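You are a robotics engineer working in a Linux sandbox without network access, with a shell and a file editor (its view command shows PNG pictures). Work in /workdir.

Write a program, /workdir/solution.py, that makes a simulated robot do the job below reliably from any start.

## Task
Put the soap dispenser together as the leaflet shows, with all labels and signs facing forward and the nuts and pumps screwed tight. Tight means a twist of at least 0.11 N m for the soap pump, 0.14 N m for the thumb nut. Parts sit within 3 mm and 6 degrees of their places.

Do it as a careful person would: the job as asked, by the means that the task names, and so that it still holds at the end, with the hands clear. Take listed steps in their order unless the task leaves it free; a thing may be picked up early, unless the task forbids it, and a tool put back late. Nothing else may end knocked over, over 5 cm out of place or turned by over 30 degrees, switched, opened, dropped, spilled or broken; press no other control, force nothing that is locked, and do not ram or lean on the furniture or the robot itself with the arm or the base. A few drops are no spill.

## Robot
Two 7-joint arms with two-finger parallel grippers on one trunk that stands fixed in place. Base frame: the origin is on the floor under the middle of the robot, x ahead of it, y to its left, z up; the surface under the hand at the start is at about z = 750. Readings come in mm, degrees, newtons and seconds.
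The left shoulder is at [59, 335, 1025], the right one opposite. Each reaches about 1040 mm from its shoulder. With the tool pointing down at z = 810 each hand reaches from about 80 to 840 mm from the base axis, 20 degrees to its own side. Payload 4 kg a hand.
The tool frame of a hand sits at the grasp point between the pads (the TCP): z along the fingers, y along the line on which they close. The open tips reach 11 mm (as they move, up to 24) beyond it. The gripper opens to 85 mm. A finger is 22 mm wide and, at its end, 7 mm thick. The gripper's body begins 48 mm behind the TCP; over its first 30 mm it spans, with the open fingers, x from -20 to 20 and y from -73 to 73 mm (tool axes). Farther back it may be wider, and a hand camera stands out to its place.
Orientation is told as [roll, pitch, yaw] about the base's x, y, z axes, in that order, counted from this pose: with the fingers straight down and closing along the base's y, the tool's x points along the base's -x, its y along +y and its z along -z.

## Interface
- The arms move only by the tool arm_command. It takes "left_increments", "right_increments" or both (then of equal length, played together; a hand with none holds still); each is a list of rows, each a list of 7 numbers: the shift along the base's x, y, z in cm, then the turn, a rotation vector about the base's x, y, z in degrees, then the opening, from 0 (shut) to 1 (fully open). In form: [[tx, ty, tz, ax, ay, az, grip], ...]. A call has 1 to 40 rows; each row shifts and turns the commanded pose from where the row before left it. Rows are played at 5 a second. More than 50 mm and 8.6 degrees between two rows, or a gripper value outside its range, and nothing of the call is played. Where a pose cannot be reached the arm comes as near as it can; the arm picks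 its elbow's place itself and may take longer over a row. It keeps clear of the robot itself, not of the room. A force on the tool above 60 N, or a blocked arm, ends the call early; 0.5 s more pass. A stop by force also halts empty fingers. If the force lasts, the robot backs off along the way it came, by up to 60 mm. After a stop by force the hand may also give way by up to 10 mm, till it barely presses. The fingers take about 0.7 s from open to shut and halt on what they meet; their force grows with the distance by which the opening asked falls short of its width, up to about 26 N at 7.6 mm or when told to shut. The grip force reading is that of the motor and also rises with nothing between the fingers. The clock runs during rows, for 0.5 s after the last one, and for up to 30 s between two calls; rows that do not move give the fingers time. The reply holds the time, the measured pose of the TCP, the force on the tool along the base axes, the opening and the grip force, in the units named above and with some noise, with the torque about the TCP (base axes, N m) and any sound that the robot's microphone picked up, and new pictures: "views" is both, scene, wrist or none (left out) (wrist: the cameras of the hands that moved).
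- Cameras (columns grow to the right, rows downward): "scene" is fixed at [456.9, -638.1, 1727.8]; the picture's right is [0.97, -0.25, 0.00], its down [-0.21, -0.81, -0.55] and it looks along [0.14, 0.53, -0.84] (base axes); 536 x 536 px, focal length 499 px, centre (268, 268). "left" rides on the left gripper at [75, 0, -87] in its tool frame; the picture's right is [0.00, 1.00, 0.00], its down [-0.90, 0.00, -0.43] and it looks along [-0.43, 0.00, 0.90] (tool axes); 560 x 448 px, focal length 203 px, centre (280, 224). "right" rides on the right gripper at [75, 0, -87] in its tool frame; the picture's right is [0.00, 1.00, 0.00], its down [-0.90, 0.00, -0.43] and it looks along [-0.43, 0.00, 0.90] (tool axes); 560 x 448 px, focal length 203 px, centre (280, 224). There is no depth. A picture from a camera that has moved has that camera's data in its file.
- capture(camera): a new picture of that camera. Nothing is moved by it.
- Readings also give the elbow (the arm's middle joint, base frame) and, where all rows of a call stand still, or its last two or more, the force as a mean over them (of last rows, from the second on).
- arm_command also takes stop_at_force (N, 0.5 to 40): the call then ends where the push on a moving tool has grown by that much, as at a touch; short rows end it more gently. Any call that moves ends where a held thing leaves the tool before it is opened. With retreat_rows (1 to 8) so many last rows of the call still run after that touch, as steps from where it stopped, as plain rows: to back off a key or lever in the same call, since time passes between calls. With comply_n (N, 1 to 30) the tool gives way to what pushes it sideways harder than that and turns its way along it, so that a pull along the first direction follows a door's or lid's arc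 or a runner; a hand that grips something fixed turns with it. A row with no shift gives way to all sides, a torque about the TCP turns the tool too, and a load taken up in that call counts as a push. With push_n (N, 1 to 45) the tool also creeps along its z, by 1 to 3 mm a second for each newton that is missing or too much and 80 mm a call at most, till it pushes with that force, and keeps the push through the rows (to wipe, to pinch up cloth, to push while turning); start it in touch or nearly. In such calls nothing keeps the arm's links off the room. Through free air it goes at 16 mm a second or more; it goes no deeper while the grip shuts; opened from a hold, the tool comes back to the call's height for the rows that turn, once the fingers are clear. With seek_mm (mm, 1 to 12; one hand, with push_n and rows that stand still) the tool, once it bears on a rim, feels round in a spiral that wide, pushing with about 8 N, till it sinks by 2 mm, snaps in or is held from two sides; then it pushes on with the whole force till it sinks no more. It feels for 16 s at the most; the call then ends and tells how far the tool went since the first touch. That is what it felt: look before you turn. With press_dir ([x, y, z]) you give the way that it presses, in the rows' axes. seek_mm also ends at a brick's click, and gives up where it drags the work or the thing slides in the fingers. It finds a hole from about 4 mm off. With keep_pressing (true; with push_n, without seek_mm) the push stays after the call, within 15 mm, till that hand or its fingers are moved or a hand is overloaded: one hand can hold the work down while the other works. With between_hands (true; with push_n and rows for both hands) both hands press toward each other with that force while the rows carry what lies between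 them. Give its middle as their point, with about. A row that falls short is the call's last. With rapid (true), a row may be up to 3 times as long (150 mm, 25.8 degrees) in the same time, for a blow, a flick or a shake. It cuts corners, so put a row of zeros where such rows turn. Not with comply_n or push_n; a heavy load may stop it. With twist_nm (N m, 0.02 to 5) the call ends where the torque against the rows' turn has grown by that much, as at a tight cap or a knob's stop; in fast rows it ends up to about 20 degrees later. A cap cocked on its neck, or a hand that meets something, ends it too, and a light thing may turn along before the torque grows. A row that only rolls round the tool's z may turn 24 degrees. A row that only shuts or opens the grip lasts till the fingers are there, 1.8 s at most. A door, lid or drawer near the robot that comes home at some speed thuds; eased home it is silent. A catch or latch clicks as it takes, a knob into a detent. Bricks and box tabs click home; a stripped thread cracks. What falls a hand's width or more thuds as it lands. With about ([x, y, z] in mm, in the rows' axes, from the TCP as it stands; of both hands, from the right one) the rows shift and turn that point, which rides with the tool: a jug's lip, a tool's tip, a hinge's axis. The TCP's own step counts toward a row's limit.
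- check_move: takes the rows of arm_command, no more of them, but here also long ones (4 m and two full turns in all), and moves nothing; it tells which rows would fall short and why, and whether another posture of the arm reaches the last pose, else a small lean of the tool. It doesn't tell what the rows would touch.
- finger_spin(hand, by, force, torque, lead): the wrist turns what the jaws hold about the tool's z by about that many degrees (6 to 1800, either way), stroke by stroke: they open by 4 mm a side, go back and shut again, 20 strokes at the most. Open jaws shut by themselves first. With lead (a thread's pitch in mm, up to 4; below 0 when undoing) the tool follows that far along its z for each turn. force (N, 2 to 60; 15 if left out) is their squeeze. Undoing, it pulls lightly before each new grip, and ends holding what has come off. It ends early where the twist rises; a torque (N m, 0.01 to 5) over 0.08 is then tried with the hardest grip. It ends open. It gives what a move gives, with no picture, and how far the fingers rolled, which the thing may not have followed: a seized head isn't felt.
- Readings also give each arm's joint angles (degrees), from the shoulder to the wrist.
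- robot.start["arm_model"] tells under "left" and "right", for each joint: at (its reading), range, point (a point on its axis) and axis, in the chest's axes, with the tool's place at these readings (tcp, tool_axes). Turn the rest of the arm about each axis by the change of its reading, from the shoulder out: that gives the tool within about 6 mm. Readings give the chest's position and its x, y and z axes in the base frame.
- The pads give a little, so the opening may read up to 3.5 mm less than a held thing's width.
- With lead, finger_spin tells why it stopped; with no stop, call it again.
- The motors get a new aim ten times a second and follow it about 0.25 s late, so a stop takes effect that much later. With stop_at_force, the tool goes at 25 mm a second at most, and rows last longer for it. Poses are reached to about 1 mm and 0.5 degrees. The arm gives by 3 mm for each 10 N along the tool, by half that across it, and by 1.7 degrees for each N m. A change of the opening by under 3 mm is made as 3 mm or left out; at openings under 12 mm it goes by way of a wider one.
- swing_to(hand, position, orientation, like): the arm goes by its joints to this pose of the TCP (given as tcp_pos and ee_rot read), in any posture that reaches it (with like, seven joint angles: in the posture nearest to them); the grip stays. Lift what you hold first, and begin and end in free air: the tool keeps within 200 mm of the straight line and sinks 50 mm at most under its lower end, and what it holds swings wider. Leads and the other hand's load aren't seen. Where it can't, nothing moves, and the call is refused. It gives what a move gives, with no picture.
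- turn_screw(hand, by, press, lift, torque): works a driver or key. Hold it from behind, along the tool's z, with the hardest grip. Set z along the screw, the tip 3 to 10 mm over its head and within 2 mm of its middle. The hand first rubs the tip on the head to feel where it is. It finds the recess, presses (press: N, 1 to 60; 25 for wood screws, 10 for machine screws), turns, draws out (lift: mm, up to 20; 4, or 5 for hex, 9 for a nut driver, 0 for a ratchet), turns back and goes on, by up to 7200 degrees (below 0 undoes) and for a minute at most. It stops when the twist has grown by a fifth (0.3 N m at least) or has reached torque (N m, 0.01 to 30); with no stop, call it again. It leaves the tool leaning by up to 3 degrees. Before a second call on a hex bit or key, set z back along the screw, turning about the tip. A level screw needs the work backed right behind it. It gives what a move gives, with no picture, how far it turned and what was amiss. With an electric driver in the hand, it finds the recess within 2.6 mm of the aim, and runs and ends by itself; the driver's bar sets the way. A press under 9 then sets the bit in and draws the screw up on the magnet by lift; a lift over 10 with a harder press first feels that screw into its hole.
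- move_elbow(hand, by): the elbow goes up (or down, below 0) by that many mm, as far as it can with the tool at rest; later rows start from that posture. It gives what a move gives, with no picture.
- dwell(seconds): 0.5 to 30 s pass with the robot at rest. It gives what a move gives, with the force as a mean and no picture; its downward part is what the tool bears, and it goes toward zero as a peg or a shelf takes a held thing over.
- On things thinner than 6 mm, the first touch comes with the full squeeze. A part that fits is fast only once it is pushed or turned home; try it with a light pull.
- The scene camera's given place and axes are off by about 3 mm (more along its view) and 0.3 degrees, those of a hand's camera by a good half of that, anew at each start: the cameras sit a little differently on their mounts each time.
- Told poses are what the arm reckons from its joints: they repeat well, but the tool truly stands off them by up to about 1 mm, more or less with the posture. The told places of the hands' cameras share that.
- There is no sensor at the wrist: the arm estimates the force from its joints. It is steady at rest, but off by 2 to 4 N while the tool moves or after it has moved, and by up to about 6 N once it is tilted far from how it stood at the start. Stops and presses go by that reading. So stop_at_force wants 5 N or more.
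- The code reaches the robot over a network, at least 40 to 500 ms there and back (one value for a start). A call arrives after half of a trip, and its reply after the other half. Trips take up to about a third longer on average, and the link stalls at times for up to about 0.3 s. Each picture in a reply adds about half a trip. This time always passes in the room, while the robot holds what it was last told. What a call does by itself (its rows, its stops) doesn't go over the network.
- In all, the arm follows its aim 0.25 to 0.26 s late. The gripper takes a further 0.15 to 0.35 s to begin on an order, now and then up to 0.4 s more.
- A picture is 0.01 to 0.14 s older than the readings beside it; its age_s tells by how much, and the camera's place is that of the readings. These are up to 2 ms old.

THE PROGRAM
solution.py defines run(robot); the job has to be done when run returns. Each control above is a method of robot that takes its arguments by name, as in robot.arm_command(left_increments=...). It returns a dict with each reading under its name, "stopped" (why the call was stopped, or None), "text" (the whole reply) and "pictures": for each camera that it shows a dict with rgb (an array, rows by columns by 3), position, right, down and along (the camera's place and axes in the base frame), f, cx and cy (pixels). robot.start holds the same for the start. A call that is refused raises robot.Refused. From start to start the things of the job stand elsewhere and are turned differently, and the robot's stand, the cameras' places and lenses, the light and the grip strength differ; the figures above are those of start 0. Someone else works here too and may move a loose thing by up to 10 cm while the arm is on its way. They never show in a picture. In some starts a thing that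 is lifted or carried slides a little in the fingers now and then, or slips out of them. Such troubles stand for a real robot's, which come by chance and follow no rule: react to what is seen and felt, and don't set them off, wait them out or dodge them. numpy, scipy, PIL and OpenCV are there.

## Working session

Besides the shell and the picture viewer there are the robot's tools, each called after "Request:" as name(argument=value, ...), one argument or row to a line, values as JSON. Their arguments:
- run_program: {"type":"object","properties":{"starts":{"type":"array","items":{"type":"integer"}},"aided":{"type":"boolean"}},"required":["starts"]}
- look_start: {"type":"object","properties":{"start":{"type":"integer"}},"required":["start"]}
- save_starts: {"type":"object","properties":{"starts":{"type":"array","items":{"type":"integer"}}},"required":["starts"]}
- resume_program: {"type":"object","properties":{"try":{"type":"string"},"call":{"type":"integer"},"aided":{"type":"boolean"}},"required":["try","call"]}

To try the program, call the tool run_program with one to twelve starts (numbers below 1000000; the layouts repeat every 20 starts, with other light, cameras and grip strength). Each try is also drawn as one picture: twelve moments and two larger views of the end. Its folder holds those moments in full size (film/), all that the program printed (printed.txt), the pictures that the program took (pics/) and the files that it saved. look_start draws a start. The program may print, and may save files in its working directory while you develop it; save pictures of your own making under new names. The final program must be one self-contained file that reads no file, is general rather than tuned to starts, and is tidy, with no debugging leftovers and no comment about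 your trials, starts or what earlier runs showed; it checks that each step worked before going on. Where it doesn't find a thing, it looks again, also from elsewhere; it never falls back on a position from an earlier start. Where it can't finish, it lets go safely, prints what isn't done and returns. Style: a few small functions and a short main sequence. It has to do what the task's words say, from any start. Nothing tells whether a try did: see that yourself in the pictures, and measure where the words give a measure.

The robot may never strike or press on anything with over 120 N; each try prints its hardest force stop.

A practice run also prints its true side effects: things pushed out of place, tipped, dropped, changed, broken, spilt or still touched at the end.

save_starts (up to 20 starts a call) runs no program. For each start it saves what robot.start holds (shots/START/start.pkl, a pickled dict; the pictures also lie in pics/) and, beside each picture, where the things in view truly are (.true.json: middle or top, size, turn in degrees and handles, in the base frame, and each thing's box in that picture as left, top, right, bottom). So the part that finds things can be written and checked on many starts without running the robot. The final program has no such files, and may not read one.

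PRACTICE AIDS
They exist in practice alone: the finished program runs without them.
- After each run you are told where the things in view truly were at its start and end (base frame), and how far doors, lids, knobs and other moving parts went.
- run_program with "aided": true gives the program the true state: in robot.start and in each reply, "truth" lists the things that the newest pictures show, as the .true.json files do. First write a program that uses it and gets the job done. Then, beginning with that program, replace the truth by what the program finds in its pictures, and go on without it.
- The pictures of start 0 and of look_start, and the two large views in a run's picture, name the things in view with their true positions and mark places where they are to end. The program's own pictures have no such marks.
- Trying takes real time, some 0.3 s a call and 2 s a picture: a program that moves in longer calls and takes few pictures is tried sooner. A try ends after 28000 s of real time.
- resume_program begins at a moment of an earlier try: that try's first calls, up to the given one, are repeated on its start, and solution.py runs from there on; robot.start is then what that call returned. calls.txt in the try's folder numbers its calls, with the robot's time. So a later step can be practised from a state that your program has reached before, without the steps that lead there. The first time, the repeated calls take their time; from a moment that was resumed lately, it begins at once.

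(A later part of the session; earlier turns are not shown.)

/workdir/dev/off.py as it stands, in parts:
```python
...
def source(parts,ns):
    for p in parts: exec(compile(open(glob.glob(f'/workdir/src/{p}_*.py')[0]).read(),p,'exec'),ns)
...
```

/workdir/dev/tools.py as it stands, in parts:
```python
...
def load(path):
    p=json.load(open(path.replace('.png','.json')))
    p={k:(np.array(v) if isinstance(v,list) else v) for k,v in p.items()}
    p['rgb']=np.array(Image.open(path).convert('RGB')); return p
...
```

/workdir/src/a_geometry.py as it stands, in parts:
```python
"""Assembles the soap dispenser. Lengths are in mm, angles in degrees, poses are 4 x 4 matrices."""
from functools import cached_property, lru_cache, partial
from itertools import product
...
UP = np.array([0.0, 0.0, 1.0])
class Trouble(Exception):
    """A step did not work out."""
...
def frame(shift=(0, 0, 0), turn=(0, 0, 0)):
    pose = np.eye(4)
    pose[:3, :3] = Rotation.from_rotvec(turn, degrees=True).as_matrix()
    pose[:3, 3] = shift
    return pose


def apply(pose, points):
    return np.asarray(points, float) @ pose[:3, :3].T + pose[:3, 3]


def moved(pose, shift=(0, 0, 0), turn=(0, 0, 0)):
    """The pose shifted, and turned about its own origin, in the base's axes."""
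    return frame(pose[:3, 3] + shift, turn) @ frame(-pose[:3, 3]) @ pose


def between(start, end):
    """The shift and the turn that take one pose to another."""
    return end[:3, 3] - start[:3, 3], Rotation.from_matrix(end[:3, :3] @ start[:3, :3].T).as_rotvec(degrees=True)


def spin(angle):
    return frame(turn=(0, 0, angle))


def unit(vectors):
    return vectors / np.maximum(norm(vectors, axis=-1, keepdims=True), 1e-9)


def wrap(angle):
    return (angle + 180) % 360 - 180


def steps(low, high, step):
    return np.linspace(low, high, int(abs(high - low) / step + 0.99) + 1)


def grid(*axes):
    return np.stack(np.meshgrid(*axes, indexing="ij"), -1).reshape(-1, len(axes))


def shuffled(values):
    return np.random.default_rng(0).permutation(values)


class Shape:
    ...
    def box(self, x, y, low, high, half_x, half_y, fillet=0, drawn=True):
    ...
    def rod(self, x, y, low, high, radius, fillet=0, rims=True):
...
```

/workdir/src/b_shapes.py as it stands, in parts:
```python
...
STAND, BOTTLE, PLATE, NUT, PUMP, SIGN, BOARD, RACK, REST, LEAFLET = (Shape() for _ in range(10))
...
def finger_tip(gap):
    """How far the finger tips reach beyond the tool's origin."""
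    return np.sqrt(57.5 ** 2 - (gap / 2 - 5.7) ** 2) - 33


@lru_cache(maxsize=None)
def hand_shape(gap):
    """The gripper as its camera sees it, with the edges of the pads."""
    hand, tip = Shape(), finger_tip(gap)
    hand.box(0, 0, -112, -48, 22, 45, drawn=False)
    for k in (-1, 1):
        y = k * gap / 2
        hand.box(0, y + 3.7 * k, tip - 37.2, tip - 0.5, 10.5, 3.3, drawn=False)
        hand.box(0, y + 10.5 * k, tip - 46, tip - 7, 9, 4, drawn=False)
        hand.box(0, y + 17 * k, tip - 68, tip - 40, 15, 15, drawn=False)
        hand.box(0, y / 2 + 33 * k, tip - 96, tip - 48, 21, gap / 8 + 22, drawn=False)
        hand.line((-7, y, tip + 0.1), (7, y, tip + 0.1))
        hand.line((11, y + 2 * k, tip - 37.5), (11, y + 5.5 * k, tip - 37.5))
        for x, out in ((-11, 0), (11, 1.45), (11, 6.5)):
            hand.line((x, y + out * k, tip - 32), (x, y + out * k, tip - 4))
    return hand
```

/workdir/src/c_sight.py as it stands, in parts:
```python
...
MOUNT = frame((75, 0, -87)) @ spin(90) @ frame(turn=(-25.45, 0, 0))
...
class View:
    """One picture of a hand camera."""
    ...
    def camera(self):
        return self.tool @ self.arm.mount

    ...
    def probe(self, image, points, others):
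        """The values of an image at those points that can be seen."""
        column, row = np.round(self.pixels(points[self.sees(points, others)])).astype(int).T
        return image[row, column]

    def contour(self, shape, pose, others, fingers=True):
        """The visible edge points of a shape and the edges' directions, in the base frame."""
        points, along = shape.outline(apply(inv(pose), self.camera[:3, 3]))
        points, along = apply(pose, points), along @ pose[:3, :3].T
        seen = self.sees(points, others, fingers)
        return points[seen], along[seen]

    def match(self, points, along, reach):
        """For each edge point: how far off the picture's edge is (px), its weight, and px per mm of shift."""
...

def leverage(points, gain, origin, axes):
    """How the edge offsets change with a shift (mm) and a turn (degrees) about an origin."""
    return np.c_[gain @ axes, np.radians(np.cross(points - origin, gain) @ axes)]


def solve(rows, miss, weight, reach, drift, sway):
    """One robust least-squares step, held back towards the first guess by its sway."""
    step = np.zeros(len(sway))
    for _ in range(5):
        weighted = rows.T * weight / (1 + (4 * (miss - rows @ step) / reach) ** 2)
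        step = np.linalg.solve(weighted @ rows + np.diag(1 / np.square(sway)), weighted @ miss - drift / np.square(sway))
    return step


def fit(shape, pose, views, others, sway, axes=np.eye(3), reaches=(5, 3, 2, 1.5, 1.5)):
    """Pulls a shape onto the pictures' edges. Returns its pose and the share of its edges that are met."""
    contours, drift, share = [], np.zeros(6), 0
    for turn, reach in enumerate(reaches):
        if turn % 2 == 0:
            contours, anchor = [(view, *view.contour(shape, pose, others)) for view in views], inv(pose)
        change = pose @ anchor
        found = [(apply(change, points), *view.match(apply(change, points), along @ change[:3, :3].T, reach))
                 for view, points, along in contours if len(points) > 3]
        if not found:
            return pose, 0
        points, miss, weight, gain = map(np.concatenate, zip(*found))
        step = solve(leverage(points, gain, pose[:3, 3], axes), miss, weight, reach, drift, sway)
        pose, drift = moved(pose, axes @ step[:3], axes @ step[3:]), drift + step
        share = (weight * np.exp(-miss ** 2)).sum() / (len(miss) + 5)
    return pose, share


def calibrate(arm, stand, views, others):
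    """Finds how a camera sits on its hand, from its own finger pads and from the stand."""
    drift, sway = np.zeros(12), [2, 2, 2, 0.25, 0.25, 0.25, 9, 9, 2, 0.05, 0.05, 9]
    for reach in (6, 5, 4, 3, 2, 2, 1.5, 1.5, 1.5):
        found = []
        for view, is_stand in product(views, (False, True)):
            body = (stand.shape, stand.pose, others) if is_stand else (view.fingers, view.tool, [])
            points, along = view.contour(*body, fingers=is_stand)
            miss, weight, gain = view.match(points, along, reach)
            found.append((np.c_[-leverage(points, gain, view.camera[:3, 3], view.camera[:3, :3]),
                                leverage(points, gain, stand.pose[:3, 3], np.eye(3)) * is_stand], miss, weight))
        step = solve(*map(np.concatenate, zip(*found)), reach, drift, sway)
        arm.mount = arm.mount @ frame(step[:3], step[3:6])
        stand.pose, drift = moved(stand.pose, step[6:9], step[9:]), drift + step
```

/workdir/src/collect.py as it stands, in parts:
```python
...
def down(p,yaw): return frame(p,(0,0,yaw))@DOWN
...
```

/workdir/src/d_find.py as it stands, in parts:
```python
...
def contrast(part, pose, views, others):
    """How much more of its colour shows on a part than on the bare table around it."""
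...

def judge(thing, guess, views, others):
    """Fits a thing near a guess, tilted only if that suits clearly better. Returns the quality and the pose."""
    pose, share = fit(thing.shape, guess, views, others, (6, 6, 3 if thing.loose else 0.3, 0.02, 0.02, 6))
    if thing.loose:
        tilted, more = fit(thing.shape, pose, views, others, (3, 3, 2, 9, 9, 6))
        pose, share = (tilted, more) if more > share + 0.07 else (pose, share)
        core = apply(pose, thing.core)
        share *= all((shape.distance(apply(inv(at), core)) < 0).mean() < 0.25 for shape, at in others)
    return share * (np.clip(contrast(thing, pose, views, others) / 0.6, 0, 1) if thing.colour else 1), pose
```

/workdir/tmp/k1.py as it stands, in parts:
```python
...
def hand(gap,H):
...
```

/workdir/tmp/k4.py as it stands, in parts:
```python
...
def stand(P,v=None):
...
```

View /workdir/tmp/a.png

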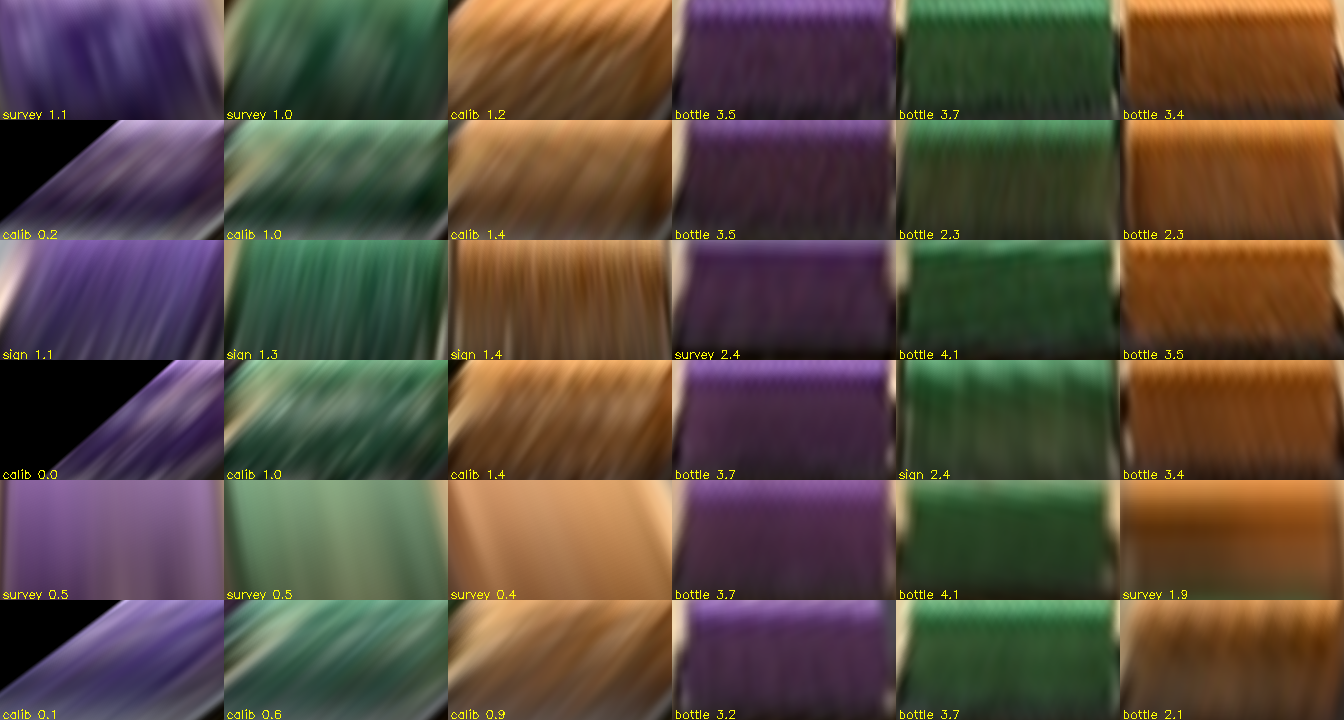

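```bash
cd /workdir; python3 - <<'E'
import pickle
for s in (0,3,7,12,15):
    st=pickle.load(open(f'shots/{s}/start.pkl','rb')); print(st['chest position'],st['chest axes'][0],st['left_tcp_pos'],st['left_joint angles'],st['right_tcp_pos'],st['right_joint angles'],st['pictures']['left']['rgb'].shape,st['pictures']['left']['f'])
print([ (k,v) for k,v in st['arm_model']['left'].items()] if isinstance(st['arm_model']['left'],dict) else st['arm_model']['left'])
E
sed -n 1,200p runs/011_start0/printed.txt | cut -c1-220 | head -40; sed -n 1,200p runs/013_start0/printed.txt | cut -c1-220 | head -40
```

```text
[0.1, 0.0, 1024.8] [1.0, 0.0004, 0.0] [497.0, 220.2, 1055.1] [-7.7, 23.0, -33.0, 79.9, 12.5, 80.8, 154.8] [389.5, -245.4, 1108.3] [-48.8, 21.1, -87.4, 89.9, 21.1, 89.1, 141.2] (448, 560, 3) 202.9
[0.1, -0.0, 1025.0] [1.0, 0.0004, 0.0] [450.8, 91.8, 1079.6] [16.4, 21.9, -23.0, 74.9, 8.4, 84.9, 141.4] [504.8, -351.6, 1070.2] [38.8, 28.2, 68.6, 81.0, -26.1, 88.2, -151.9] (448, 560, 3) 202.9
[0.0, 0.0, 1024.9] [1.0, 0.0, 0.0] [428.1, 167.2, 1065.1] [-10.6, 18.6, -47.3, 86.9, 13.7, 80.5, 142.6] [416.6, -195.5, 1075.4] [-24.1, 18.3, -60.5, 88.9, 16.1, 82.1, 142.6] (448, 560, 3) 202.9
[-0.0, -0.1, 1024.8] [1.0, 0.0004, 0.0] [433.4, 153.2, 1061.7] [-15.0, 24.3, -60.3, 85.5, 21.2, 82.3, 134.3] [411.0, -206.1, 1084.3] [-32.3, 21.2, -72.6, 88.8, 20.3, 84.9, 139.0] (448, 560, 3) 202.9
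[-0.2, 0.2, 1024.9] [1.0, 0.0004, 0.0] [448.0, 105.7, 1132.5] [17.0, 20.1, -20.5, 67.3, 6.9, 93.8, 144.1] [444.6, -312.6, 1080.3] [-49.3, 32.3, -86.6, 87.3, 32.2, 90.4, 143.7] (448, 560, 3) 202.9
[('at', [16.96, 20.08, -20.46, 67.3, 6.93, 93.81, 144.11]), ('range', [[-175.0, 175.0], [-126.0, 126.0], [-175.0, 175.0], [2.0, 145.0], [-175.0, 175.0], [-117.0, 117.0], [-175.0, 175.0]]), ('point', [[60.0, 330.0, -128.4], [61.6, 335.1, 0.0], [132.5, 320.2, 197.6], [197.9, 294.0, 396.0], [362.8, 167.2, 410.4], [448.4, 105.2, 417.4], [448.2, 105.2, 249.9]]), ('axis', [[0.0, 0.0, -1.0], [0.2917, 0.9565, 0.0], [0.3284, -0.1002, 0.9392], [0.5873, 0.8004, -0.12], [0.8092, -0.5839, 0.0656], [0.5851, 0.8109, 0.0003], [-0.0004, 0.0007, -1.0]]), ('slides', [False, False, False, False, False, False, False]), ('tcp', [448.2, 105.3, 107.9]), ('tool_axes', [[-1.0, -0.0013, 0.0004], [-0.0013, 1.0, 0.0007], [-0.0004, 0.0007, -1.0]])]
[506.3, -113.0, 913.2] [0.2, -0.2, -9.7] [-0.8, 1.2, 1.6] [-0.33, -0.11, -0.15] [] [([506.0, -113.0, 830.0], -132.0, 0), ([498.0, -111.0, 861.0], -99.0, 0)]
[506.4, -113.2, 913.1] [0.2, -0.1, -19.7] [-0.6, 2.1, 2.4] [-0.37, -0.09, -0.12] [] 
[506.5, -113.0, 913.0] [0.1, -0.1, -29.9] [-1.5, 2.7, 2.2] [-0.44, -0.16, -0.21] [] 
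[506.5, -113.0, 913.0] [0.0, -0.1, -39.9] [-1.5, 0.9, 1.7] [-0.25, -0.17, -0.11] [] [([506.0, -113.0, 830.0], -132.0, 0), ([500.0, -107.0, 861.0], -130.0, 0)]
[506.5, -113.2, 912.9] [0.0, -0.1, -49.7] [-1.3, 1.3, 1.2] [-0.3, -0.25, -0.23] [] 
[506.5, -113.1, 912.8] [0.0, -0.1, -59.9] [-1.0, 1.0, 0.7] [-0.36, -0.16, -0.12] [] 
[506.5, -113.3, 912.7] [0.0, -0.1, -69.7] [-1.3, 1.7, 0.1] [-0.37, -0.13, -0.2] [] [([506.0, -113.0, 830.0], -132.0, 0), ([503.0, -105.0, 861.0], -159.0, 0)]
[506.3, -113.1, 912.9] [-0.1, -0.1, -79.9] [-0.4, 0.5, 0.3] [-0.22, -0.04, -0.21] [] 
[506.3, -113.3, 912.9] [-0.1, -0.1, -89.8] [-0.1, 1.3, 0.9] [-0.42, 0.05, -0.12] [] 
[506.3, -113.3, 912.8] [-0.1, 0.0, -99.7] [-2.1, 2.2, 0.6] [-0.35, -0.24, -0.06] [] [([506.0, -113.0, 830.0], -132.0, 0), ([507.0, -105.0, 861.0], 171.0, 0)]
[506.3, -113.4, 912.7] [-0.2, -0.1, -109.8] [-1.3, 1.1, 0.9] [-0.29, -0.13, -0.08] [] 
[506.3, -113.5, 912.7] [-0.3, -0.1, -120.0] [-0.7, 1.4, 1.0] [-0.31, -0.13, -0.22] [] 
[505.6, -113.3, 912.2] [0.0, 0.0, -129.8] [-0.8, 1.1, 1.3] [-0.13, -0.03, -0.07] [] [([505.0, -113.0, 830.0], -132.0, 0), ([511.0, -107.0, 861.0], 140.0, 0)]
[505.7, -113.4, 912.2] [-0.1, -0.1, -139.8] [-1.1, 1.8, 2.0] [-0.39, -0.05, -0.12] [] 
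[505.7, -113.4, 912.1] [-0.1, -0.1, -149.8] [0.1, 2.2, 1.3] [-0.41, 0.07, -0.21] [] 
[505.7, -113.5, 912.0] [-0.2, -0.1, -159.6] [-0.3, 1.2, 0.8] [-0.25, 0.0, -0.08] [] [([506.0, -113.0, 830.0], -132.0, 0), ([513.0, -110.0, 860.0], 111.0, 0)]
{'at': [-48.83, 21.12, -87.41, 89.86, 21.14, 89.07, 141.25], 'range': [[-175.0, 175.0], [-126.0, 126.0], [-175.0, 175.0], [2.0, 145.0], [-175.0, 175.0], [-117.0, 117.0], [-175.0, 175.0]], 'point': [[60.0, -330.0, -128.4]
[-98.6, 22.2, -110.0, 89.9, 21.0, 97.4, 170.0] [23.0, 479.9, 1416.9]
go 6.7 [500.1, -99.7, 978.7] [0.1, 0.0, -89.9] [-0.9, 1.4, 1.9] [-0.34, -0.23, -0.01] 43.4 [296.0, -324.1, 1373.0] [329.6, 419.7, 1150.4]
zero 7.5 [500.0, -100.0, 979.1] [0.2, 0.0, -89.9] [-0.8, 1.6, 2.2] [-0.35, -0.21, -0.04] 43.4 [295.9, -324.9, 1372.9] [329.6, 419.7, 1150.4]
zero 8.3 [500.0, -100.0, 979.1] [0.2, 0.0, -89.9] [-0.8, 1.6, 2.1] [-0.36, -0.21, -0.04] 43.4 [295.9, -324.9, 1372.9] [329.6, 419.7, 1150.4]
zero 9.1 [500.0, -100.0, 979.1] [0.2, 0.0, -89.9] [-0.8, 1.6, 2.1] [-0.36, -0.2, -0.04] 43.4 [295.9, -324.9, 1372.9] [329.6, 419.7, 1150.4]
zero 9.9 [500.0, -100.0, 979.1] [0.2, 0.0, -89.9] [-0.8, 1.6, 2.2] [-0.35, -0.22, -0.05] 43.4 [295.9, -324.9, 1372.9] [329.6, 419.7, 1150.4]
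zero 10.7 [500.0, -100.0, 979.1] [0.2, 0.0, -89.9] [-0.8, 1.6, 2.2] [-0.35, -0.21, -0.04] 43.4 [295.9, -324.9, 1372.9] [329.6, 419.7, 1150.4]
x+.3 11.5 [500.0, -100.0, 979.1] [0.2, 0.0, -89.9] [-0.8, 1.6, 2.2] [-0.36, -0.21, -0.04] 43.4 [295.9, -324.9, 1372.9] [329.6, 419.7, 1150.4]
x+.3 12.3 [500.0, -100.0, 979.1] [0.2, 0.0, -89.9] [-0.8, 1.6, 2.2] [-0.36, -0.22, -0.04] 43.4 [295.9, -324.9, 1372.9] [329.6, 419.7, 1150.4]
x+.3 13.2 [501.0, -100.4, 979.2] [0.2, 0.0, -89.9] [-1.3, 1.3, 1.6] [-0.31, -0.26, -0.06] 43.5 [295.9, -324.9, 1372.9] [329.6, 419.7, 1150.4]
x+.3 13.9 [500.5, -100.1, 979.4] [0.2, 0.0, -89.9] [-1.4, 1.7, 1.9] [-0.37, -0.24, -0.04] 43.5 [295.9, -324.0, 1373.0] [329.6, 419.7, 1150.4]
x+.3 14.8 [501.7, -100.5, 979.5] [0.2, 0.0, -89.9] [-2.2, 2.1, 1.3] [-0.41, -0.41, -0.05] 43.6 [297.2, -323.9, 1373.1] [329.6, 419.7, 1150.4]
rz+.2 15.6 [501.6, -100.5, 979.5] [0.2, 0.0, -89.9] [-2.2, 2.1, 1.3] [-0.41, -0.4, -0.04] 43.6 [297.2, -323.9, 1373.1] [329.6, 419.7, 1150.4]
rz+.2 16.4 [501.6, -100.5, 979.5] [0.2, 0.0, -89.9] [-2.2, 2.1, 1.3] [-0.41, -0.41, -0.04] 43.6 [297.2, -323.9, 1373.1] [329.6, 419.7, 1150.4]
rz+.2 17.2 [501.6, -100.5, 979.6] [0.2, 0.0, -89.4] [-2.0, 2.0, 1.1] [-0.41, -0.35, -0.03] 44.0 [297.1, -325.1, 1372.9] [329.6, 419.7, 1150.4]
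rz+.2 18.0 [501.5, -100.5, 979.4] [0.2, 0.0, -89.4] [-2.0, 2.0, 1.2] [-0.41, -0.34, -0.02] 44.0 [297.1, -325.1, 1372.9] [329.6, 419.7, 1150.4]
z-10 18.8 [501.6, -100.0, 969.4] [0.2, 0.0, -89.3] [-1.0, 1.5, 2.4] [-0.29, -0.16, -0.07] 43.6 [300.0, -323.9, 1370.0] [329.6, 419.7, 1150.4]
z-10 19.6 [500.6, -99.9, 959.2] [0.2, 0.0, -89.3] [-1.0, 1.5, 1.9] [-0.34, -0.2, -0.04] 43.2 [303.1, -322.9, 1369.0] [329.6, 419.7, 1150.4]
z-10 20.4 [501.2, -99.8, 949.4] [0.2, 0.0, -89.4] [-0.4, 0.6, 2.6] [-0.23, -0.06, -0.2] 42.8 [306.0, -323.0, 1366.1] [329.6, 419.7, 1150.4]
z-10 21.2 [501.1, -99.7, 939.4] [0.2, 0.0, -89.3] [-0.7, 1.8, 2.5] [-0.36, -0.08, -0.05] 42.5 [309.9, -322.0, 1364.0] [329.6, 419.7, 1150.4]
z+10 wait 22.6 [500.5, -100.1, 949.4] [0.2, 0.0, -89.4] [-0.6, 2.4, 0.5] [-0.38, -0.09, -0.14] 42.9 [306.0, -322.9, 1365.8] [329.6, 419.7, 1150.4]
z+10 wait 24.0 [501.4, -100.1, 958.8] [0.2, 0.0, -89.4] [0.2, 1.6, 1.3] [-0.39, 0.19, -0.09] 43.3 [303.1, -323.1, 1369.0] [329.6, 419.7, 1150.4]
z+10 wait 25.4 [501.6, -99.9, 969.5] [0.2, 0.0, -89.4] [-0.1, 1.1, 0.4] [-0.24, 0.1, -0.11] 43.8 [299.1, -323.2, 1371.0] [329.6, 419.7, 1150.4]
z+10 wait 26.9 [501.3, -99.9, 979.4] [0.2, 0.0, -89.4] [0.2, 0.6, 0.1] [-0.11, 0.13, -0.19] 44.2 [296.0, -324.2, 1372.9] [329.6, 419.7, 1150.4]
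z-10 guard 27.9 [501.5, -100.0, 969.2] [0.2, 0.0, -89.4] [0.1, 1.0, 2.4] [-0.26, 0.08, -0.12] 43.1 [301.8, -326.2, 1368.9] [329.6, 419.7, 1150.4]
z-10 guard 28.9 [501.3, -99.7, 959.0] [0.2, 0.0, -89.4] [-0.4, 1.2, 2.3] [-0.2, -0.03, 0.07] 42.7 [304.9, -325.0, 1367.0] [329.6, 419.7, 1150.4]
z-10 guard 29.9 [501.3, -99.6, 949.2] [0.2, 0.0, -89.4] [0.2, 0.9, 1.9] [-0.2, -0.02, -0.01] 42.3 [308.1, -325.0, 1365.0] [329.6, 419.7, 1150.4]
go 30.9 [500.4, -100.6, 980.3] [-0.3, 0.1, -89.8] [0.0, 1.5, 0.6] [-0.24, 0.03, -0.18] 43.6 [298.0, -326.1, 1371.7] [329.6, 419.8, 1150.4]
go 31.9 [499.3, -100.3, 980.1] [0.2, 0.0, -89.8] [-0.3, 2.1, 1.7] [-0.42, -0.07, -0.04] 43.2 [295.9, -326.1, 1373.1] [329.6, 419.7, 1150.4]
go 32.9 [500.4, -99.4, 980.2] [0.1, 0.0, -90.4] [-0.5, 1.9, 2.8] [-0.39, -0.13, -0.01] 42.7 [297.1, -325.1, 1373.0] [329.6, 419.7, 1150.4]
go 33.9 [500.0, -99.6, 980.1] [-0.3, 0.1, -89.8] [-0.5, 2.3, 2.7] [-0.42, -0.08, -0.06] 43.5 [299.0, -325.8, 1371.1] [329.6, 419.7, 1150.4]
[[0, 0, 0, 0, 0, -200, 1]] {'stopped': None, 'text': 'every row is in reach', 'every row is in reach': '', 'truth': [{'name': 'dispenser stand', 'centre': [540.0, -50.0, 817.0], 'size': [290.0, 100.0, 135.0], 'yaw': -131
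[[0, 0, 0, 0, 0, 200, 1]] {'stopped': None, 'text': 'right hand would fall short: row 1 (row 1: joint 6, 7 at its end (1 is at the shoulder); short by 1.0 mm and 32.0 degrees; another posture of the arm reaches the last 
[[0, 0, 0, 0, 0, -100, 1], [0, 0, 0, 0, 0, -100, 1], [0, 0, 0, 0, 0, -100, 1]] {'stopped': None, 'text': 'right hand would fall short: row 3 (row 3: joint 6, 7 at its end (1 is at the shoulder); short by 1.0 mm and 7.0 d
[[0, 0, 0, 0, 0, 100, 1], [0, 0, 0, 0, 0, 100, 1]] {'stopped': None, 'text': 'right hand would fall short: row 2 (row 2: joint 6, 7 at its end (1 is at the shoulder); short by 1.0 mm and 32.0 degrees; another posture of 
[[30, 0, 10, 0, 0, 0, 1]] {'stopped': None, 'text': 'right hand would fall short: row 1 (row 1: joint 4 at its end (1 is at the shoulder); short by 129.0 mm and 0.0 degrees; no clear posture reaches the last pose from he
[[0, 40, 0, 0, 0, 0, 1]] {'stopped': None, 'text': 'right hand would fall short: row 1 (row 1: joint 4 at its end (1 is at the shoulder); short by 101.0 mm and 0.0 degrees; no clear posture reaches the last pose from her
[[-17, 52, 17, 0, 0, 0, 1]] {'stopped': None, 'text': 'right hand would fall short: row 1 (row 1: joint 4, 6 at its end (1 is at the shoulder); short by 227.0 mm and 1.0 degrees; no clear posture reaches the last pose fr
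after checks 35.3 [500.0, -99.7, 980.1] [-0.3, 0.1, -89.8] [-0.6, 2.2, 2.7] [-0.41, -0.08, -0.06] 43.5 [297.8, -325.9, 1371.9] [329.6, 419.7, 1150.4]
```

```bash
cd /workdir; python3 - <<'E'
s=open('src/a_geometry.py').read()
s=s.replace('''def unit(vectors):''','''def lifted(pose, height):
    return frame(height * UP) @ pose


def apart(one, other, point=(0, 0, 0)):
    """How far a point lies apart in two poses, and by what angle they differ."""
    return norm(apply(one, point) - apply(other, point)), norm(between(one, other)[1])


def unit(vectors):''')
open('src/a_geometry.py','w').write(s)

s=open('src/b_shapes.py').read()
s=s.replace('''def hand_shape(gap):
    """The gripper as its camera sees it, with the edges of the pads."""''','''def hand_shape(gap, whole=False):
    """The gripper with the edges of its pads; the whole one also has its camera and the wrist."""''')
s=s.replace('''    return hand
''','''    if whole:
        hand.rod(0, 0, -150, -97, 39)
        hand.rod(0, 0, -350, -150, 48)
        hand.box(24, 0, -120, -79, 80, 20, drawn=False)
        hand.box(55, 0, -165, -120, 30, 46, drawn=False)
    return hand
''')
open('src/b_shapes.py','w').write(s)

s=open('src/c_sight.py').read()
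a=s.index("def leverage("); b=s.index("def solve(")
s=s[:a]+'''def leverage(points, gain, pivot):
    """How the edge offsets change with a shift (mm) along and a turn (degrees) about the axes of a pivot."""
    return np.c_[gain @ pivot[:3, :3], np.radians(np.cross(points - pivot[:3, 3], gain) @ pivot[:3, :3])]


'''+s[b:]
a=s.index("def fit("); b=s.index("def calibrate(")
s=s[:a]+'''def fit(shape, pose, views, others, pivot, sway):
    """Pulls a shape onto the pictures' edges. Returns the share of its edges that are met, and its pose."""
    drift = np.zeros(6)
    for reaches in (5, 4), (3, 2), (1.5, 1.5):
        contours, change = [(view, *view.contour(shape, pose, others)) for view in views], frame()
        for reach in reaches:
            found = [(apply(change, points), *view.match(apply(change, points), along, reach))
                     for view, points, along in contours if len(points) > 3]
            if not found:
                return 0, pose
            points, miss, weight, gain = map(np.concatenate, zip(*found))
            step = solve(leverage(points, gain, pivot), miss, weight, reach, drift, sway)
            motion = pivot @ frame(step[:3], step[3:]) @ inv(pivot)
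            pose, change, drift = motion @ pose, motion @ change, drift + step
    return (weight * np.exp(-miss ** 2)).sum() / (len(miss) + 5), pose


'''+s[b:]
s=s.replace('''np.c_[-leverage(points, gain, view.camera[:3, 3], view.camera[:3, :3]),
                                leverage(points, gain, stand.pose[:3, 3], np.eye(3)) * is_stand], miss, weight))''','''np.c_[-leverage(points, gain, view.camera),
                                leverage(points, gain, stand.pose) * is_stand], miss, weight))''')
s=s.replace("stand.pose, drift = moved(stand.pose, step[6:9], step[9:]), drift + step","stand.pose, drift = stand.pose @ frame(step[6:9], step[9:]), drift + step")
open('src/c_sight.py','w').write(s)

s=open('src/d_find.py').read()
s=s[:s.index("def judge(")]+'''def judge(thing, guess, views, others):
    """Fits a thing near a guess, tilted only if that suits clearly better. Returns the quality and the pose."""
    pivot = frame(apply(guess, thing.middle))
    share, pose = fit(thing.shape, guess, views, others, pivot, (6, 6, 2 if thing.loose else 0.1, 0.02, 0.02, 6))
    if thing.loose:
        more, tilted = fit(thing.shape, pose, views, others, pivot, (3, 3, 2, 9, 9, 6))
        share, pose = (more, tilted) if more > share + 0.07 else (share, pose)
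        core = apply(pose, thing.core)
        share *= all((shape.distance(apply(inv(at), core)) < 0).mean() < 0.25 for shape, at in others)
    return share * (np.clip(contrast(thing, pose, views, others) / 0.6, 0, 1) if thing.colour else 1), pose


def marking(part, pose, views, others):
    """From -1 to 1, whether a part's label, text or hole shows where it should; 0 if that side is out of sight."""
    votes, weights, others = [0], [0.3], [*others, (part.shape, pose)]
    for view in views:
        sight = apply(inv(pose), view.camera[:3, 3]) - part.mark.mean(0)
        mark, plain = (view.probe(view.rgb, apply(pose, points), others).min(1) for points in (part.mark, part.plain))
        if min(len(mark), len(plain)) > 3:
            votes.append(np.clip(np.log((mark.mean() + 0.02) / (np.median(plain) + 0.02)) / part.boldness - 1, -1, 1))
            weights.append(max(sight @ part.facing / norm(sight) - 0.2, 0) * (300 / norm(sight)) ** 2)
    return np.average(votes, weights=weights)
'''
open('src/d_find.py','w').write(s)
E
cat > src/e_things.py <<'E'
# ---------------------------------------------------------------- the parts

GREEN = ((88, 0.22, 0.15), (168, 2, 9))
ORANGE = ((12, 0.47, 0.3), (35, 2, 9))
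PURPLE = ((252, 0.2, 0.15), (340, 2, 9))
GOLD = ((36, 0.44, 0.2), (62, 2, 9))
BLACK = ((-9, -1, -1), (369, 0.35, 0.6))

Grip = namedtuple("Grip", "pose width opening cost")
Target = namedtuple("Target", "base place cost")


def grips(middle, depth, width, slack, yaws, tilts=(0,), cost=0):
    """Poses of the tool on a part, its finger tips reaching by a depth beyond a middle point."""
    return [Grip(frame(middle) @ spin(yaw) @ frame(turn=(0, 180 + tilt, 0)) @ frame((0, 0, depth - finger_tip(width))),
                 width, width + slack, cost + abs(tilt) / 20) for yaw in yaws for tilt in tilts]


def slants(*angles):
    return [*angles, *(-angle for angle in angles)]


class Thing:
    """Something on the table. It may ride on a base, and then moves with it."""
    loose, middle, guesses, rests = False, (0, 0, 0), 2, [(frame(), range(0, 360, 3))]

    def __init__(self, name, shape, colour=None):
        self.name, self.shape, self.colour, self.pose, self.base = name, shape, colour, None, None


class Part(Thing):
    """A part: its place on the stand, how deep it slides in, and how high it rests there until it is screwed down."""
    loose, guesses, label, turns, thread, mark = True, 4, (0, 0), [0], 0, None

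    def __init__(self, name, colour, place, store):
        super().__init__(name, self.shape, colour)
        self.place, self.store, self.home, self.done = frame(place), store, None, False
        points = shuffled(grid(*map(steps, self.shape.cloud.min(0) - 12, self.shape.cloud.max(0) + 12, [2] * 3)))
        distance, bare = self.shape.distance(points), (points[:, 2] < self.label[0]) | (points[:, 2] > self.label[1])
        self.core, self.halo = points[bare & (distance < -0.5)][:60], points[abs(distance - 9) < 3][:90]

    def lookalikes(self, pose):
        """The poses that are easily mistaken for one another."""
        return [pose]

    def spots(self):
        """Where the part can be put down on its store in order to be taken anew."""
        return [] if self.home is None else [self.home, self.home @ spin(180)]

    def targets(self, stand):
        places = [Target(stand, lifted(self.place, self.thread) @ spin(turn), 0) for turn in self.turns]
        return places + [Target(self.store, spot, 20) for spot in self.spots()
                         if max(apart(self.store.pose @ spot, self.pose)) > 15]


class Bottle(Part):
    shape, middle, depth, label = BOTTLE, (0, 0, 67), 22, (36, 96)
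    rests = [(frame((0, 0, 4)), range(0, 90, 10)), (frame((0, 52, 27), (90, 0, 0)), range(0, 360, 10))]
    grips = (grips((0, 0, 120), 11, 24, 16, range(0, 360, 15))
             + grips((0, 0, 82), 12, 48, 12, range(0, 360, 90), slants(30, 45, 60, 75, 90), 2))
    mark, plain = (grid(steps(-15, 15, 5), [-24], zs) for zs in ((50, 58, 66, 74, 82), (30, 34, 97)))
    facing, boldness = (0, -1, 0), 0.25

    def lookalikes(self, pose):
        return [pose @ spin(angle) for angle in range(0, 360, 90)]

    def spots(self):
        return [frame((x, y, 8)) @ spin(yaw) for x, y, yaw in product((-75, 0, 75), (-25, 55), range(0, 360, 45))]


class Plate(Part):
    shape, middle, depth, turns = PLATE, (0, 0, 4), 29, [0, 180]
    rests = [(frame((0, 0, z)), range(0, 180, 3)) for z in (20, 3)]
    grips = grips((0, 0, 4), 5, 44, 14, (0, 180))


class Nut(Part):
    shape, middle, depth, turns, thread, lead = NUT, (0, 0, 7), 1, range(0, 360, 45), 8.5, 1.2
    guesses, rests = 6, [(frame((0, 0, 4)), [0])]
    grips = (grips((0, 0, 7), 4.5, 22, 12, range(0, 360, 15))
             + grips((0, 0, 8), 1, 22, 12, range(0, 360, 15), slants(15, 30))
             + grips((0, 0, 9), 0, 22, 12, range(0, 360, 15), slants(45, 60)))
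    mark, plain = grid((-1, 0, 1), (-1, 0, 1), [0]), grid((-5, 5), (-5, -3, 3, 5), [0])
    facing, boldness = (0, 0, -1), -0.2

    def lookalikes(self, pose):
        turns = [frame(), frame(turn=(180, 0, 0))] + [spin(yaw) @ frame(turn=(86, 0, 0)) for yaw in range(0, 360, 30)]
        return [pose] + [frame(apply(pose, self.middle)) @ turn @ frame(np.negative(self.middle)) for turn in turns]

    def spots(self):
        return [frame((x, -65, 8)) @ spin(yaw) for x, yaw in product((-70, 0, 70), self.turns)]

    def targets(self, stand):
        return [target for target in super().targets(stand) if target.cost or self.pose[2, 2] > 0.98]


class Pump(Part):
    shape, middle, depth, thread, lead = PUMP, (0, 0, 20), 107, 6, 3
    rests = [(frame((0, 0, 16), (0, 0, 0)) @ frame(turn=(0, 98 * k, 0)), range(0, 360, 10)) for k in (-1, 1)]
    grips = (grips((0, 0, 9), 7, 32, 14, (90, 270))
             + grips((0, 0, 9), 7, 32, 14, (60, 75, 105, 120, 240, 255, 285, 300), cost=1)
             + grips((0, 0, 10), 3, 32, 14, range(0, 360, 15), slants(30, 45, 60), 2))


class Sign(Part):
    shape, middle, depth = SIGN, (0, 0, 14), 8
    rests = [(frame((0, 14, 5), (90, 0, 0)), range(0, 180, 10))]
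    grips = grips((0, 0, 18), 4, 52, 6, (90, 270), [0, *slants(20, 25, 30, 45, 60)])
    mark, plain = (grid(steps(-16, 16, 2), [-2], zs) for zs in ((12, 14, 16), (25,)))
    facing, boldness = (0, -1, 0), 0.2

    def lookalikes(self, pose):
        return [pose, pose @ spin(180)]
E
cat > src/f_arm.py <<'E'
# ---------------------------------------------------------------- moving

SAFE = 950
DOWN = frame(turn=(0, 180, 0))


def upright(position, yaw):
    return frame(position) @ spin(yaw) @ DOWN


def attitude(tool):
    """A tool's pose as six numbers: its position, how it leans, and its yaw."""
    axis = np.cross(-UP, tool[:3, 2])
    lean = unit(axis) * np.degrees(np.arctan2(norm(axis), -tool[2, 2]))
    level = frame(turn=-lean) @ tool
    return np.r_[tool[:3, 3], lean[:2], np.degrees(np.arctan2(-level[0, 1], level[1, 1]))]


class Arm:
    def __init__(self, robot, side):
        self.robot, self.side, self.sign = robot, side, 1 if side == "left" else -1
        self.shoulder = np.array([59, 335 * self.sign, 1025])
        self.mount, self.white, self.opening, self.part, self.hold = MOUNT, None, 85, None, None
        self.read(robot.start)

    def read(self, reply):
        position, angles, self.gap, self.joints = (
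            reply[f"{self.side}_{name}"] for name in ("tcp_pos", "ee_rot", "finger_gap", "joint angles"))
        self.tool = frame(position, Rotation.from_euler("xyz", angles, degrees=True).as_rotvec(degrees=True)) @ DOWN
        self.roll = -self.sign * self.joints[6]
        if self.part:
            self.part.pose = self.tool @ self.hold
        return reply

    def posture(self, tool):
        """About how the wrist would be rolled and bent at a pose, and how far from the shoulder it would be."""
        wrist = apply(tool, (0, 0, -310)) - self.shoulder
        stretch, ahead = norm(wrist), unit(wrist)
        along, above = (421 ** 2 - 314 ** 2 + stretch ** 2) / (2 * stretch), unit(UP - ahead * ahead[2])
        outward = 0.99 * above + 0.14 * self.sign * (ahead[1], -ahead[0], 0) * np.array(-1) / norm(ahead[:2])
        forearm = unit(wrist - along * ahead - np.sqrt(max(421 ** 2 - along ** 2, 0)) * outward) @ tool[:3, :3]
        return np.degrees(np.arctan2(forearm[1], forearm[0])), np.degrees(np.arccos(forearm[2])), stretch

    def strain(self, tool):
        """How awkward a pose is for the arm; endless if it is out of reach."""
        roll, bend, stretch = self.posture(tool)
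        if abs(roll) < 160 and 25 < bend < 108 and 275 < stretch < 712 and tool[1, 3] * self.sign > -290:
            return (roll / 150) ** 4 + ((stretch - 490) / 200) ** 2
        return np.inf

    def lowest(self, tool):
        """The lowest point of the hand and of what it holds."""
        points = hand_shape(round(self.opening), True).cloud
        points = apply(tool, np.r_[points, apply(self.hold, self.part.shape.cloud)] if self.part else points)
        return points[points[:, 2] < points[:, 2].min() + 1].mean(0)

    def aloft(self, tool, height=SAFE):
        return lifted(tool, max(height - self.lowest(tool)[2], 0))

    def eased(self, tool):
        """A pose that is too far off is leant towards the shoulder, about its lowest point."""
        pivot = self.lowest(tool)
        while self.posture(tool)[2] > 714 and tool[2, 2] < -0.3:
            axis = unit(np.cross(apply(tool, (0, 0, -310)) - pivot, self.shoulder - pivot))
            tool = frame(pivot, 0.5 * axis) @ frame(-pivot) @ tool
        return tool

    def play(self, rows, **options):
        """Plays rows of shifts (mm) and turns, and tells why they were stopped, if they were."""
        rows = [[*map(float, np.divide(row, (10, 10, 10, 1, 1, 1))), self.opening / 85] for row in rows]
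        for first in range(0, len(rows), 40):
            self.reply = self.read(self.robot.arm_command(**{f"{self.side}_increments": rows[first:first + 40]}, **options))
            if self.part and self.gap < self.width - 5:
                self.part.pose, self.part = None, None
                raise Trouble("it slipped out of the fingers")
            if self.reply["stopped"]:
                return self.reply["stopped"]

    def follow(self, poses, touch=None):
        """Moves through poses. With a touch force it may end early; else it has to arrive."""
        rows, at = [], self.tool
        for pose in map(self.eased, poses):
            shift, turn = between(at, pose)
            count = int(max(norm(shift) / (5 if touch else 48), norm(turn) / 8.4)) + 1
            rows, at = rows + [np.r_[shift, turn] / count] * count, pose
        stopped = self.play(rows + [np.zeros(6)], **{"stop_at_force": touch} if touch else {})
        if not (touch and stopped) and max(apart(self.tool, at)) > 4:
            raise Trouble(stopped or "the arm fell short")
        return stopped

    def lower(self, tool, touch=None):
        """Goes straight down onto a pose."""
        height = max(self.tool[2, 3] - tool[2, 3], 0)
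        return self.follow([lifted(tool, z) for z in steps(height, 0, 25)[int(height > 0):]], touch)

    def rise(self, height=SAFE):
        self.follow([lifted(self.tool, z) for z in steps(0, self.aloft(self.tool, height)[2, 3] - self.tool[2, 3], 45)])

    def travel(self, goal):
        """Goes up, and over everything to above a pose, turning the way round that the wrist allows."""
        self.rise()
        start, change = attitude(self.tool), attitude(self.aloft(goal)) - attitude(self.tool)

        def route(turn):
            span = np.r_[change[:5], turn]
            ways = start + np.outer(steps(0, 1, 1 / max(norm(span[:3]) / 45, norm(span[3:]) / 8, 1)), span)
            return [self.aloft(frame(way[:3], (*way[3:5], 0)) @ spin(way[5]) @ DOWN) for way in ways]

        rolls = np.unwrap([self.roll, *(self.posture(tool)[0] for tool in route(wrap(change[5])))], period=360)
        self.follow(route(wrap(change[5]) - 360 * round(rolls[-1] / 360))[1:])

    def look(self):
        self.play([np.zeros(6)], views="wrist")
        return View(self, self.reply["pictures"][self.side])

    def set_fingers(self, opening):
        self.opening = opening
        self.play([np.zeros(6)] * 2)
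E
sed -i 's/^from functools import/from collections import namedtuple\nfrom functools import/' src/a_geometry.py
python3 - <<'E'
s=open('/workdir/src/f_arm.py').read()
s=s.replace("outward = 0.99 * above + 0.14 * self.sign * (ahead[1], -ahead[0], 0) * np.array(-1) / norm(ahead[:2])","outward = 0.99 * above + 0.14 * self.sign * unit(np.array([-ahead[1], ahead[0], 0]))")
open('/workdir/src/f_arm.py','w').write(s)
E
cat > tmp/p3.py <<'E'
import sys,os,time; sys.path.insert(0,'dev')
from off import *
ns=globals(); source('abcdef',ns)
E=[]
for n in range(20,40):
    log=pickle.load(open(f'data/{n}.pkl','rb'))
    for tag,r in log[1:]:
        side=list(r['pictures'])[0]; a=Arm(types.SimpleNamespace(start=r),side); p=a.posture(a.tool)
        E.append([n,a.sign,a.roll,p[0],a.joints[5],p[1],p[2],a.joints[0],a.joints[1],a.joints[2]])
E=np.array(E); d=wrap(E[:,2]-E[:,3]); print(np.percentile(d,[0,2,10,50,90,98,100]),np.percentile(E[:,4]-E[:,5],[0,2,50,98,100]))
for lo in range(-180,180,40):
  for sg in (1,-1):
    m=(E[:,3]>lo)&(E[:,3]<lo+40)&(E[:,1]==sg)
    if m.any(): print(lo,sg,m.sum(),np.percentile(d[m],[0,50,100]))
print(E[abs(d)>25]); print((E[:,8]<0).sum(),len(E))
E
python3 tmp/p3.py
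```

```text
[-48.31 -27.98 -13.71  -0.69  21.96  61.12  80.69] [-1.43 -0.91 -0.04 29.02 37.21]
-140 1 37 [-9.87 10.25 21.4 ]
-140 -1 43 [-25.24  10.05  76.3 ]
-100 1 17 [-9.76  3.01  9.78]
-100 -1 73 [-27.1    4.63  60.6 ]
-60 1 37 [-13.57  -1.93   9.19]
-60 -1 24 [-48.31   6.35  80.69]
-20 1 58 [-17.99  -5.82   7.73]
-20 -1 63 [-43.3   -3.68  49.48]
20 1 7 [-23.79 -11.82   0.71]
20 -1 21 [-14.96  -1.7   39.01]
60 1 24 [-22.22 -12.35  -6.73]
60 -1 3 [-25.96 -16.8   -2.42]
100 1 20 [-18.3   -9.65  -2.11]
100 -1 21 [-43.78 -19.8   32.27]
[[  21.     -1.    -25.7    10.19   86.8    67.6   533.2   162.4   -50.6    93.6 ]
 [  21.     -1.     86.2   129.98   97.4    67.09  531.95  163.4   -60.5    80.9 ]
 [  21.     -1.    -95.2   -68.1    98.9    81.29  645.64  175.3   -60.5    96.2 ]
 [  21.     -1.    -33.9     9.4   101.1    68.51  547.7   136.8   -63.7    79.  ]
 [  21.     -1.    -85.5   -38.73   90.5    62.61  466.39  104.4   -54.1    78.8 ]
 [  21.     -1.    -86.4   -38.09   87.6    57.28  450.27  104.8   -56.5    80.9 ]
 [  21.     -1.   -146.9  -121.66   85.2    71.66  602.32  127.6   -53.9   110.4 ]
 [  23.     -1.     94.5    55.49   90.4    80.53  564.71 -112.    -34.   -104.6 ]
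 [  23.     -1.     31.3   -14.    102.5    83.65  597.48 -135.9   -46.8   -90.9 ]
 [  23.     -1.    -38.3   -97.59  101.6    77.89  521.11 -131.    -46.4   -74.  ]
 [  23.     -1.    -42.6  -109.42   99.     64.54  490.75  -95.1   -58.3   -74.9 ]
 [  23.     -1.     59.     10.86   78.3    64.88  492.05  -95.6   -37.4  -101.2 ]
 [  23.     -1.    162.    131.44   67.6    64.18  489.84 -109.4   -24.   -131.1 ]
 [  23.     -1.    -38.7   -82.46  100.3    76.54  619.19 -125.3   -59.5   -92.2 ]
 [  23.     -1.     55.      9.82   79.4    66.63  520.27 -137.5   -39.3  -106.9 ]
 [  23.     -1.     13.9   -46.5    80.2    60.43  424.83 -147.4   -40.    -82.3 ]
 [  23.     -1.     16.8   -47.11   76.5    55.33  410.27 -148.9   -42.5   -85.3 ]
 [  23.     -1.     15.    -49.39   79.5    59.58  391.09 -128.7   -39.3   -74.  ]
 [  23.     -1.     36.1   -44.59   59.8    33.21  323.28 -140.4   -44.3   -95.4 ]
 [  27.     -1.     92.7    55.35   89.6    80.84  565.07 -112.8   -32.7  -107.6 ]
 [  27.     -1.     30.3   -14.22  101.4    83.83  598.37 -136.    -45.9   -92.8 ]
 [  27.     -1.    -37.4   -97.58  102.8    78.24  522.51 -131.4   -47.5   -73.1 ]
 [  27.     -1.    -45.2  -109.62  101.2    65.59  511.35  -99.6   -60.1   -75.5 ]
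 [  27.     -1.     59.7    10.22   82.1    65.94  512.73  -99.7   -42.2   -99.6 ]
 [  27.     -1.    162.7   130.43   70.1    65.57  511.37 -111.7   -28.   -129.2 ]
 [  27.     -1.    -35.1   -82.41  100.     74.34  602.13 -116.1   -59.4   -89.4 ]
 [  27.     -1.     57.6    10.46   76.5    64.18  487.94 -130.5   -35.9  -103.4 ]
 [  27.     -1.    -42.6  -116.87   95.9    60.88  432.74 -133.1   -55.8   -69.  ]
 [  27.     -1.    -40.4  -116.7    92.4    55.19  415.42 -133.5   -57.4   -72.  ]
 [  27.     -1.    -47.9  -117.07   96.1    62.43  460.7  -152.9   -55.6   -74.  ]
 [  27.     -1.    -45.1  -116.49   92.2    56.6   442.96 -152.9   -57.4   -76.5 ]
 [  29.     -1.     96.6   129.65   86.3    69.15  549.22  -11.6    49.9   -79.6 ]
 [  30.     -1.     92.9   130.7    81.9    63.37  480.76  -12.6    45.5   -87.2 ]
 [  30.     -1.     59.2    85.16   71.8    61.5   507.87  -32.3    40.4   -64.9 ]
 [  31.     -1.     93.6   131.24   79.2    62.3   456.83   -8.7    42.3   -88.7 ]
 [  32.     -1.    104.8   130.71   74.2    64.9   498.83    1.6    36.4   -70.  ]
 [  34.     -1.     96.7   128.66   89.4    71.59  576.88   -2.7    53.2   -79.3 ]
 [  35.     -1.    -65.5   -98.     82.6    78.09  522.04   54.     22.1    77.  ]
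 [  35.     -1.    -71.6  -108.55   69.8    63.71  481.57   81.9    27.1    67.7 ]
 [  35.     -1.    -50.    -83.03   85.6    76.23  616.35   55.6    46.4    62.1 ]
 [  35.     -1.     39.2     9.67   71.4    67.51  531.59   32.8    29.7    50.1 ]
 [  35.     -1.     -5.8   -46.77   69.7    62.    460.17   28.4    27.3    75.8 ]
 [  35.     -1.     -2.9   -46.34   65.3    57.07  446.48   25.8    29.4    72.1 ]
 [  35.     -1.    -56.2  -104.28   85.6    68.17  537.69   18.9    45.7    82.4 ]
 [  35.     -1.    -53.1  -103.4    81.7    62.39  521.75   18.5    47.6    80.8 ]
 [  36.     -1.     91.3    55.37   88.7    80.82  564.91 -113.7   -31.4  -110.1 ]
 [  36.     -1.     29.6   -14.33  100.3    83.63  596.61 -135.9   -45.    -94.3 ]
 [  36.     -1.    -37.3   -97.9   102.8    78.06  521.45 -131.2   -47.6   -72.6 ]
 [  36.     -1.    -59.6  -111.47  100.3    72.04  579.26 -120.8   -59.5   -85.8 ]
 [  36.     -1.     50.8     8.37   87.5    72.46  580.27 -123.6   -47.7  -106.9 ]
 [  36.     -1.    159.    128.71   77.5    71.89  578.98 -132.5   -37.5  -132.5 ]
 [  36.     -1.    -60.1   -85.69  104.5    90.68  697.   -144.5   -62.7  -102.4 ]
 [  36.     -1.     46.8     8.25   88.4    74.41  600.53 -155.    -48.4  -111.6 ]
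 [  36.     -1.    -24.5   -59.8    98.9    81.45  650.92 -172.1   -58.3  -102.6 ]
 [  36.     -1.    -22.1   -59.23   95.9    76.86  639.98 -171.3   -60.1  -103.1 ]
 [  36.     -1.    -42.9  -102.01   92.8    66.    510.74 -148.    -52.8   -85.  ]
 [  36.     -1.    -40.   -100.94   89.3    60.37  494.41 -148.3   -54.5   -87.1 ]
 [  39.     -1.    100.2   127.92   86.8    73.2   587.49    6.1    50.1   -71.5 ]]
52 448
```

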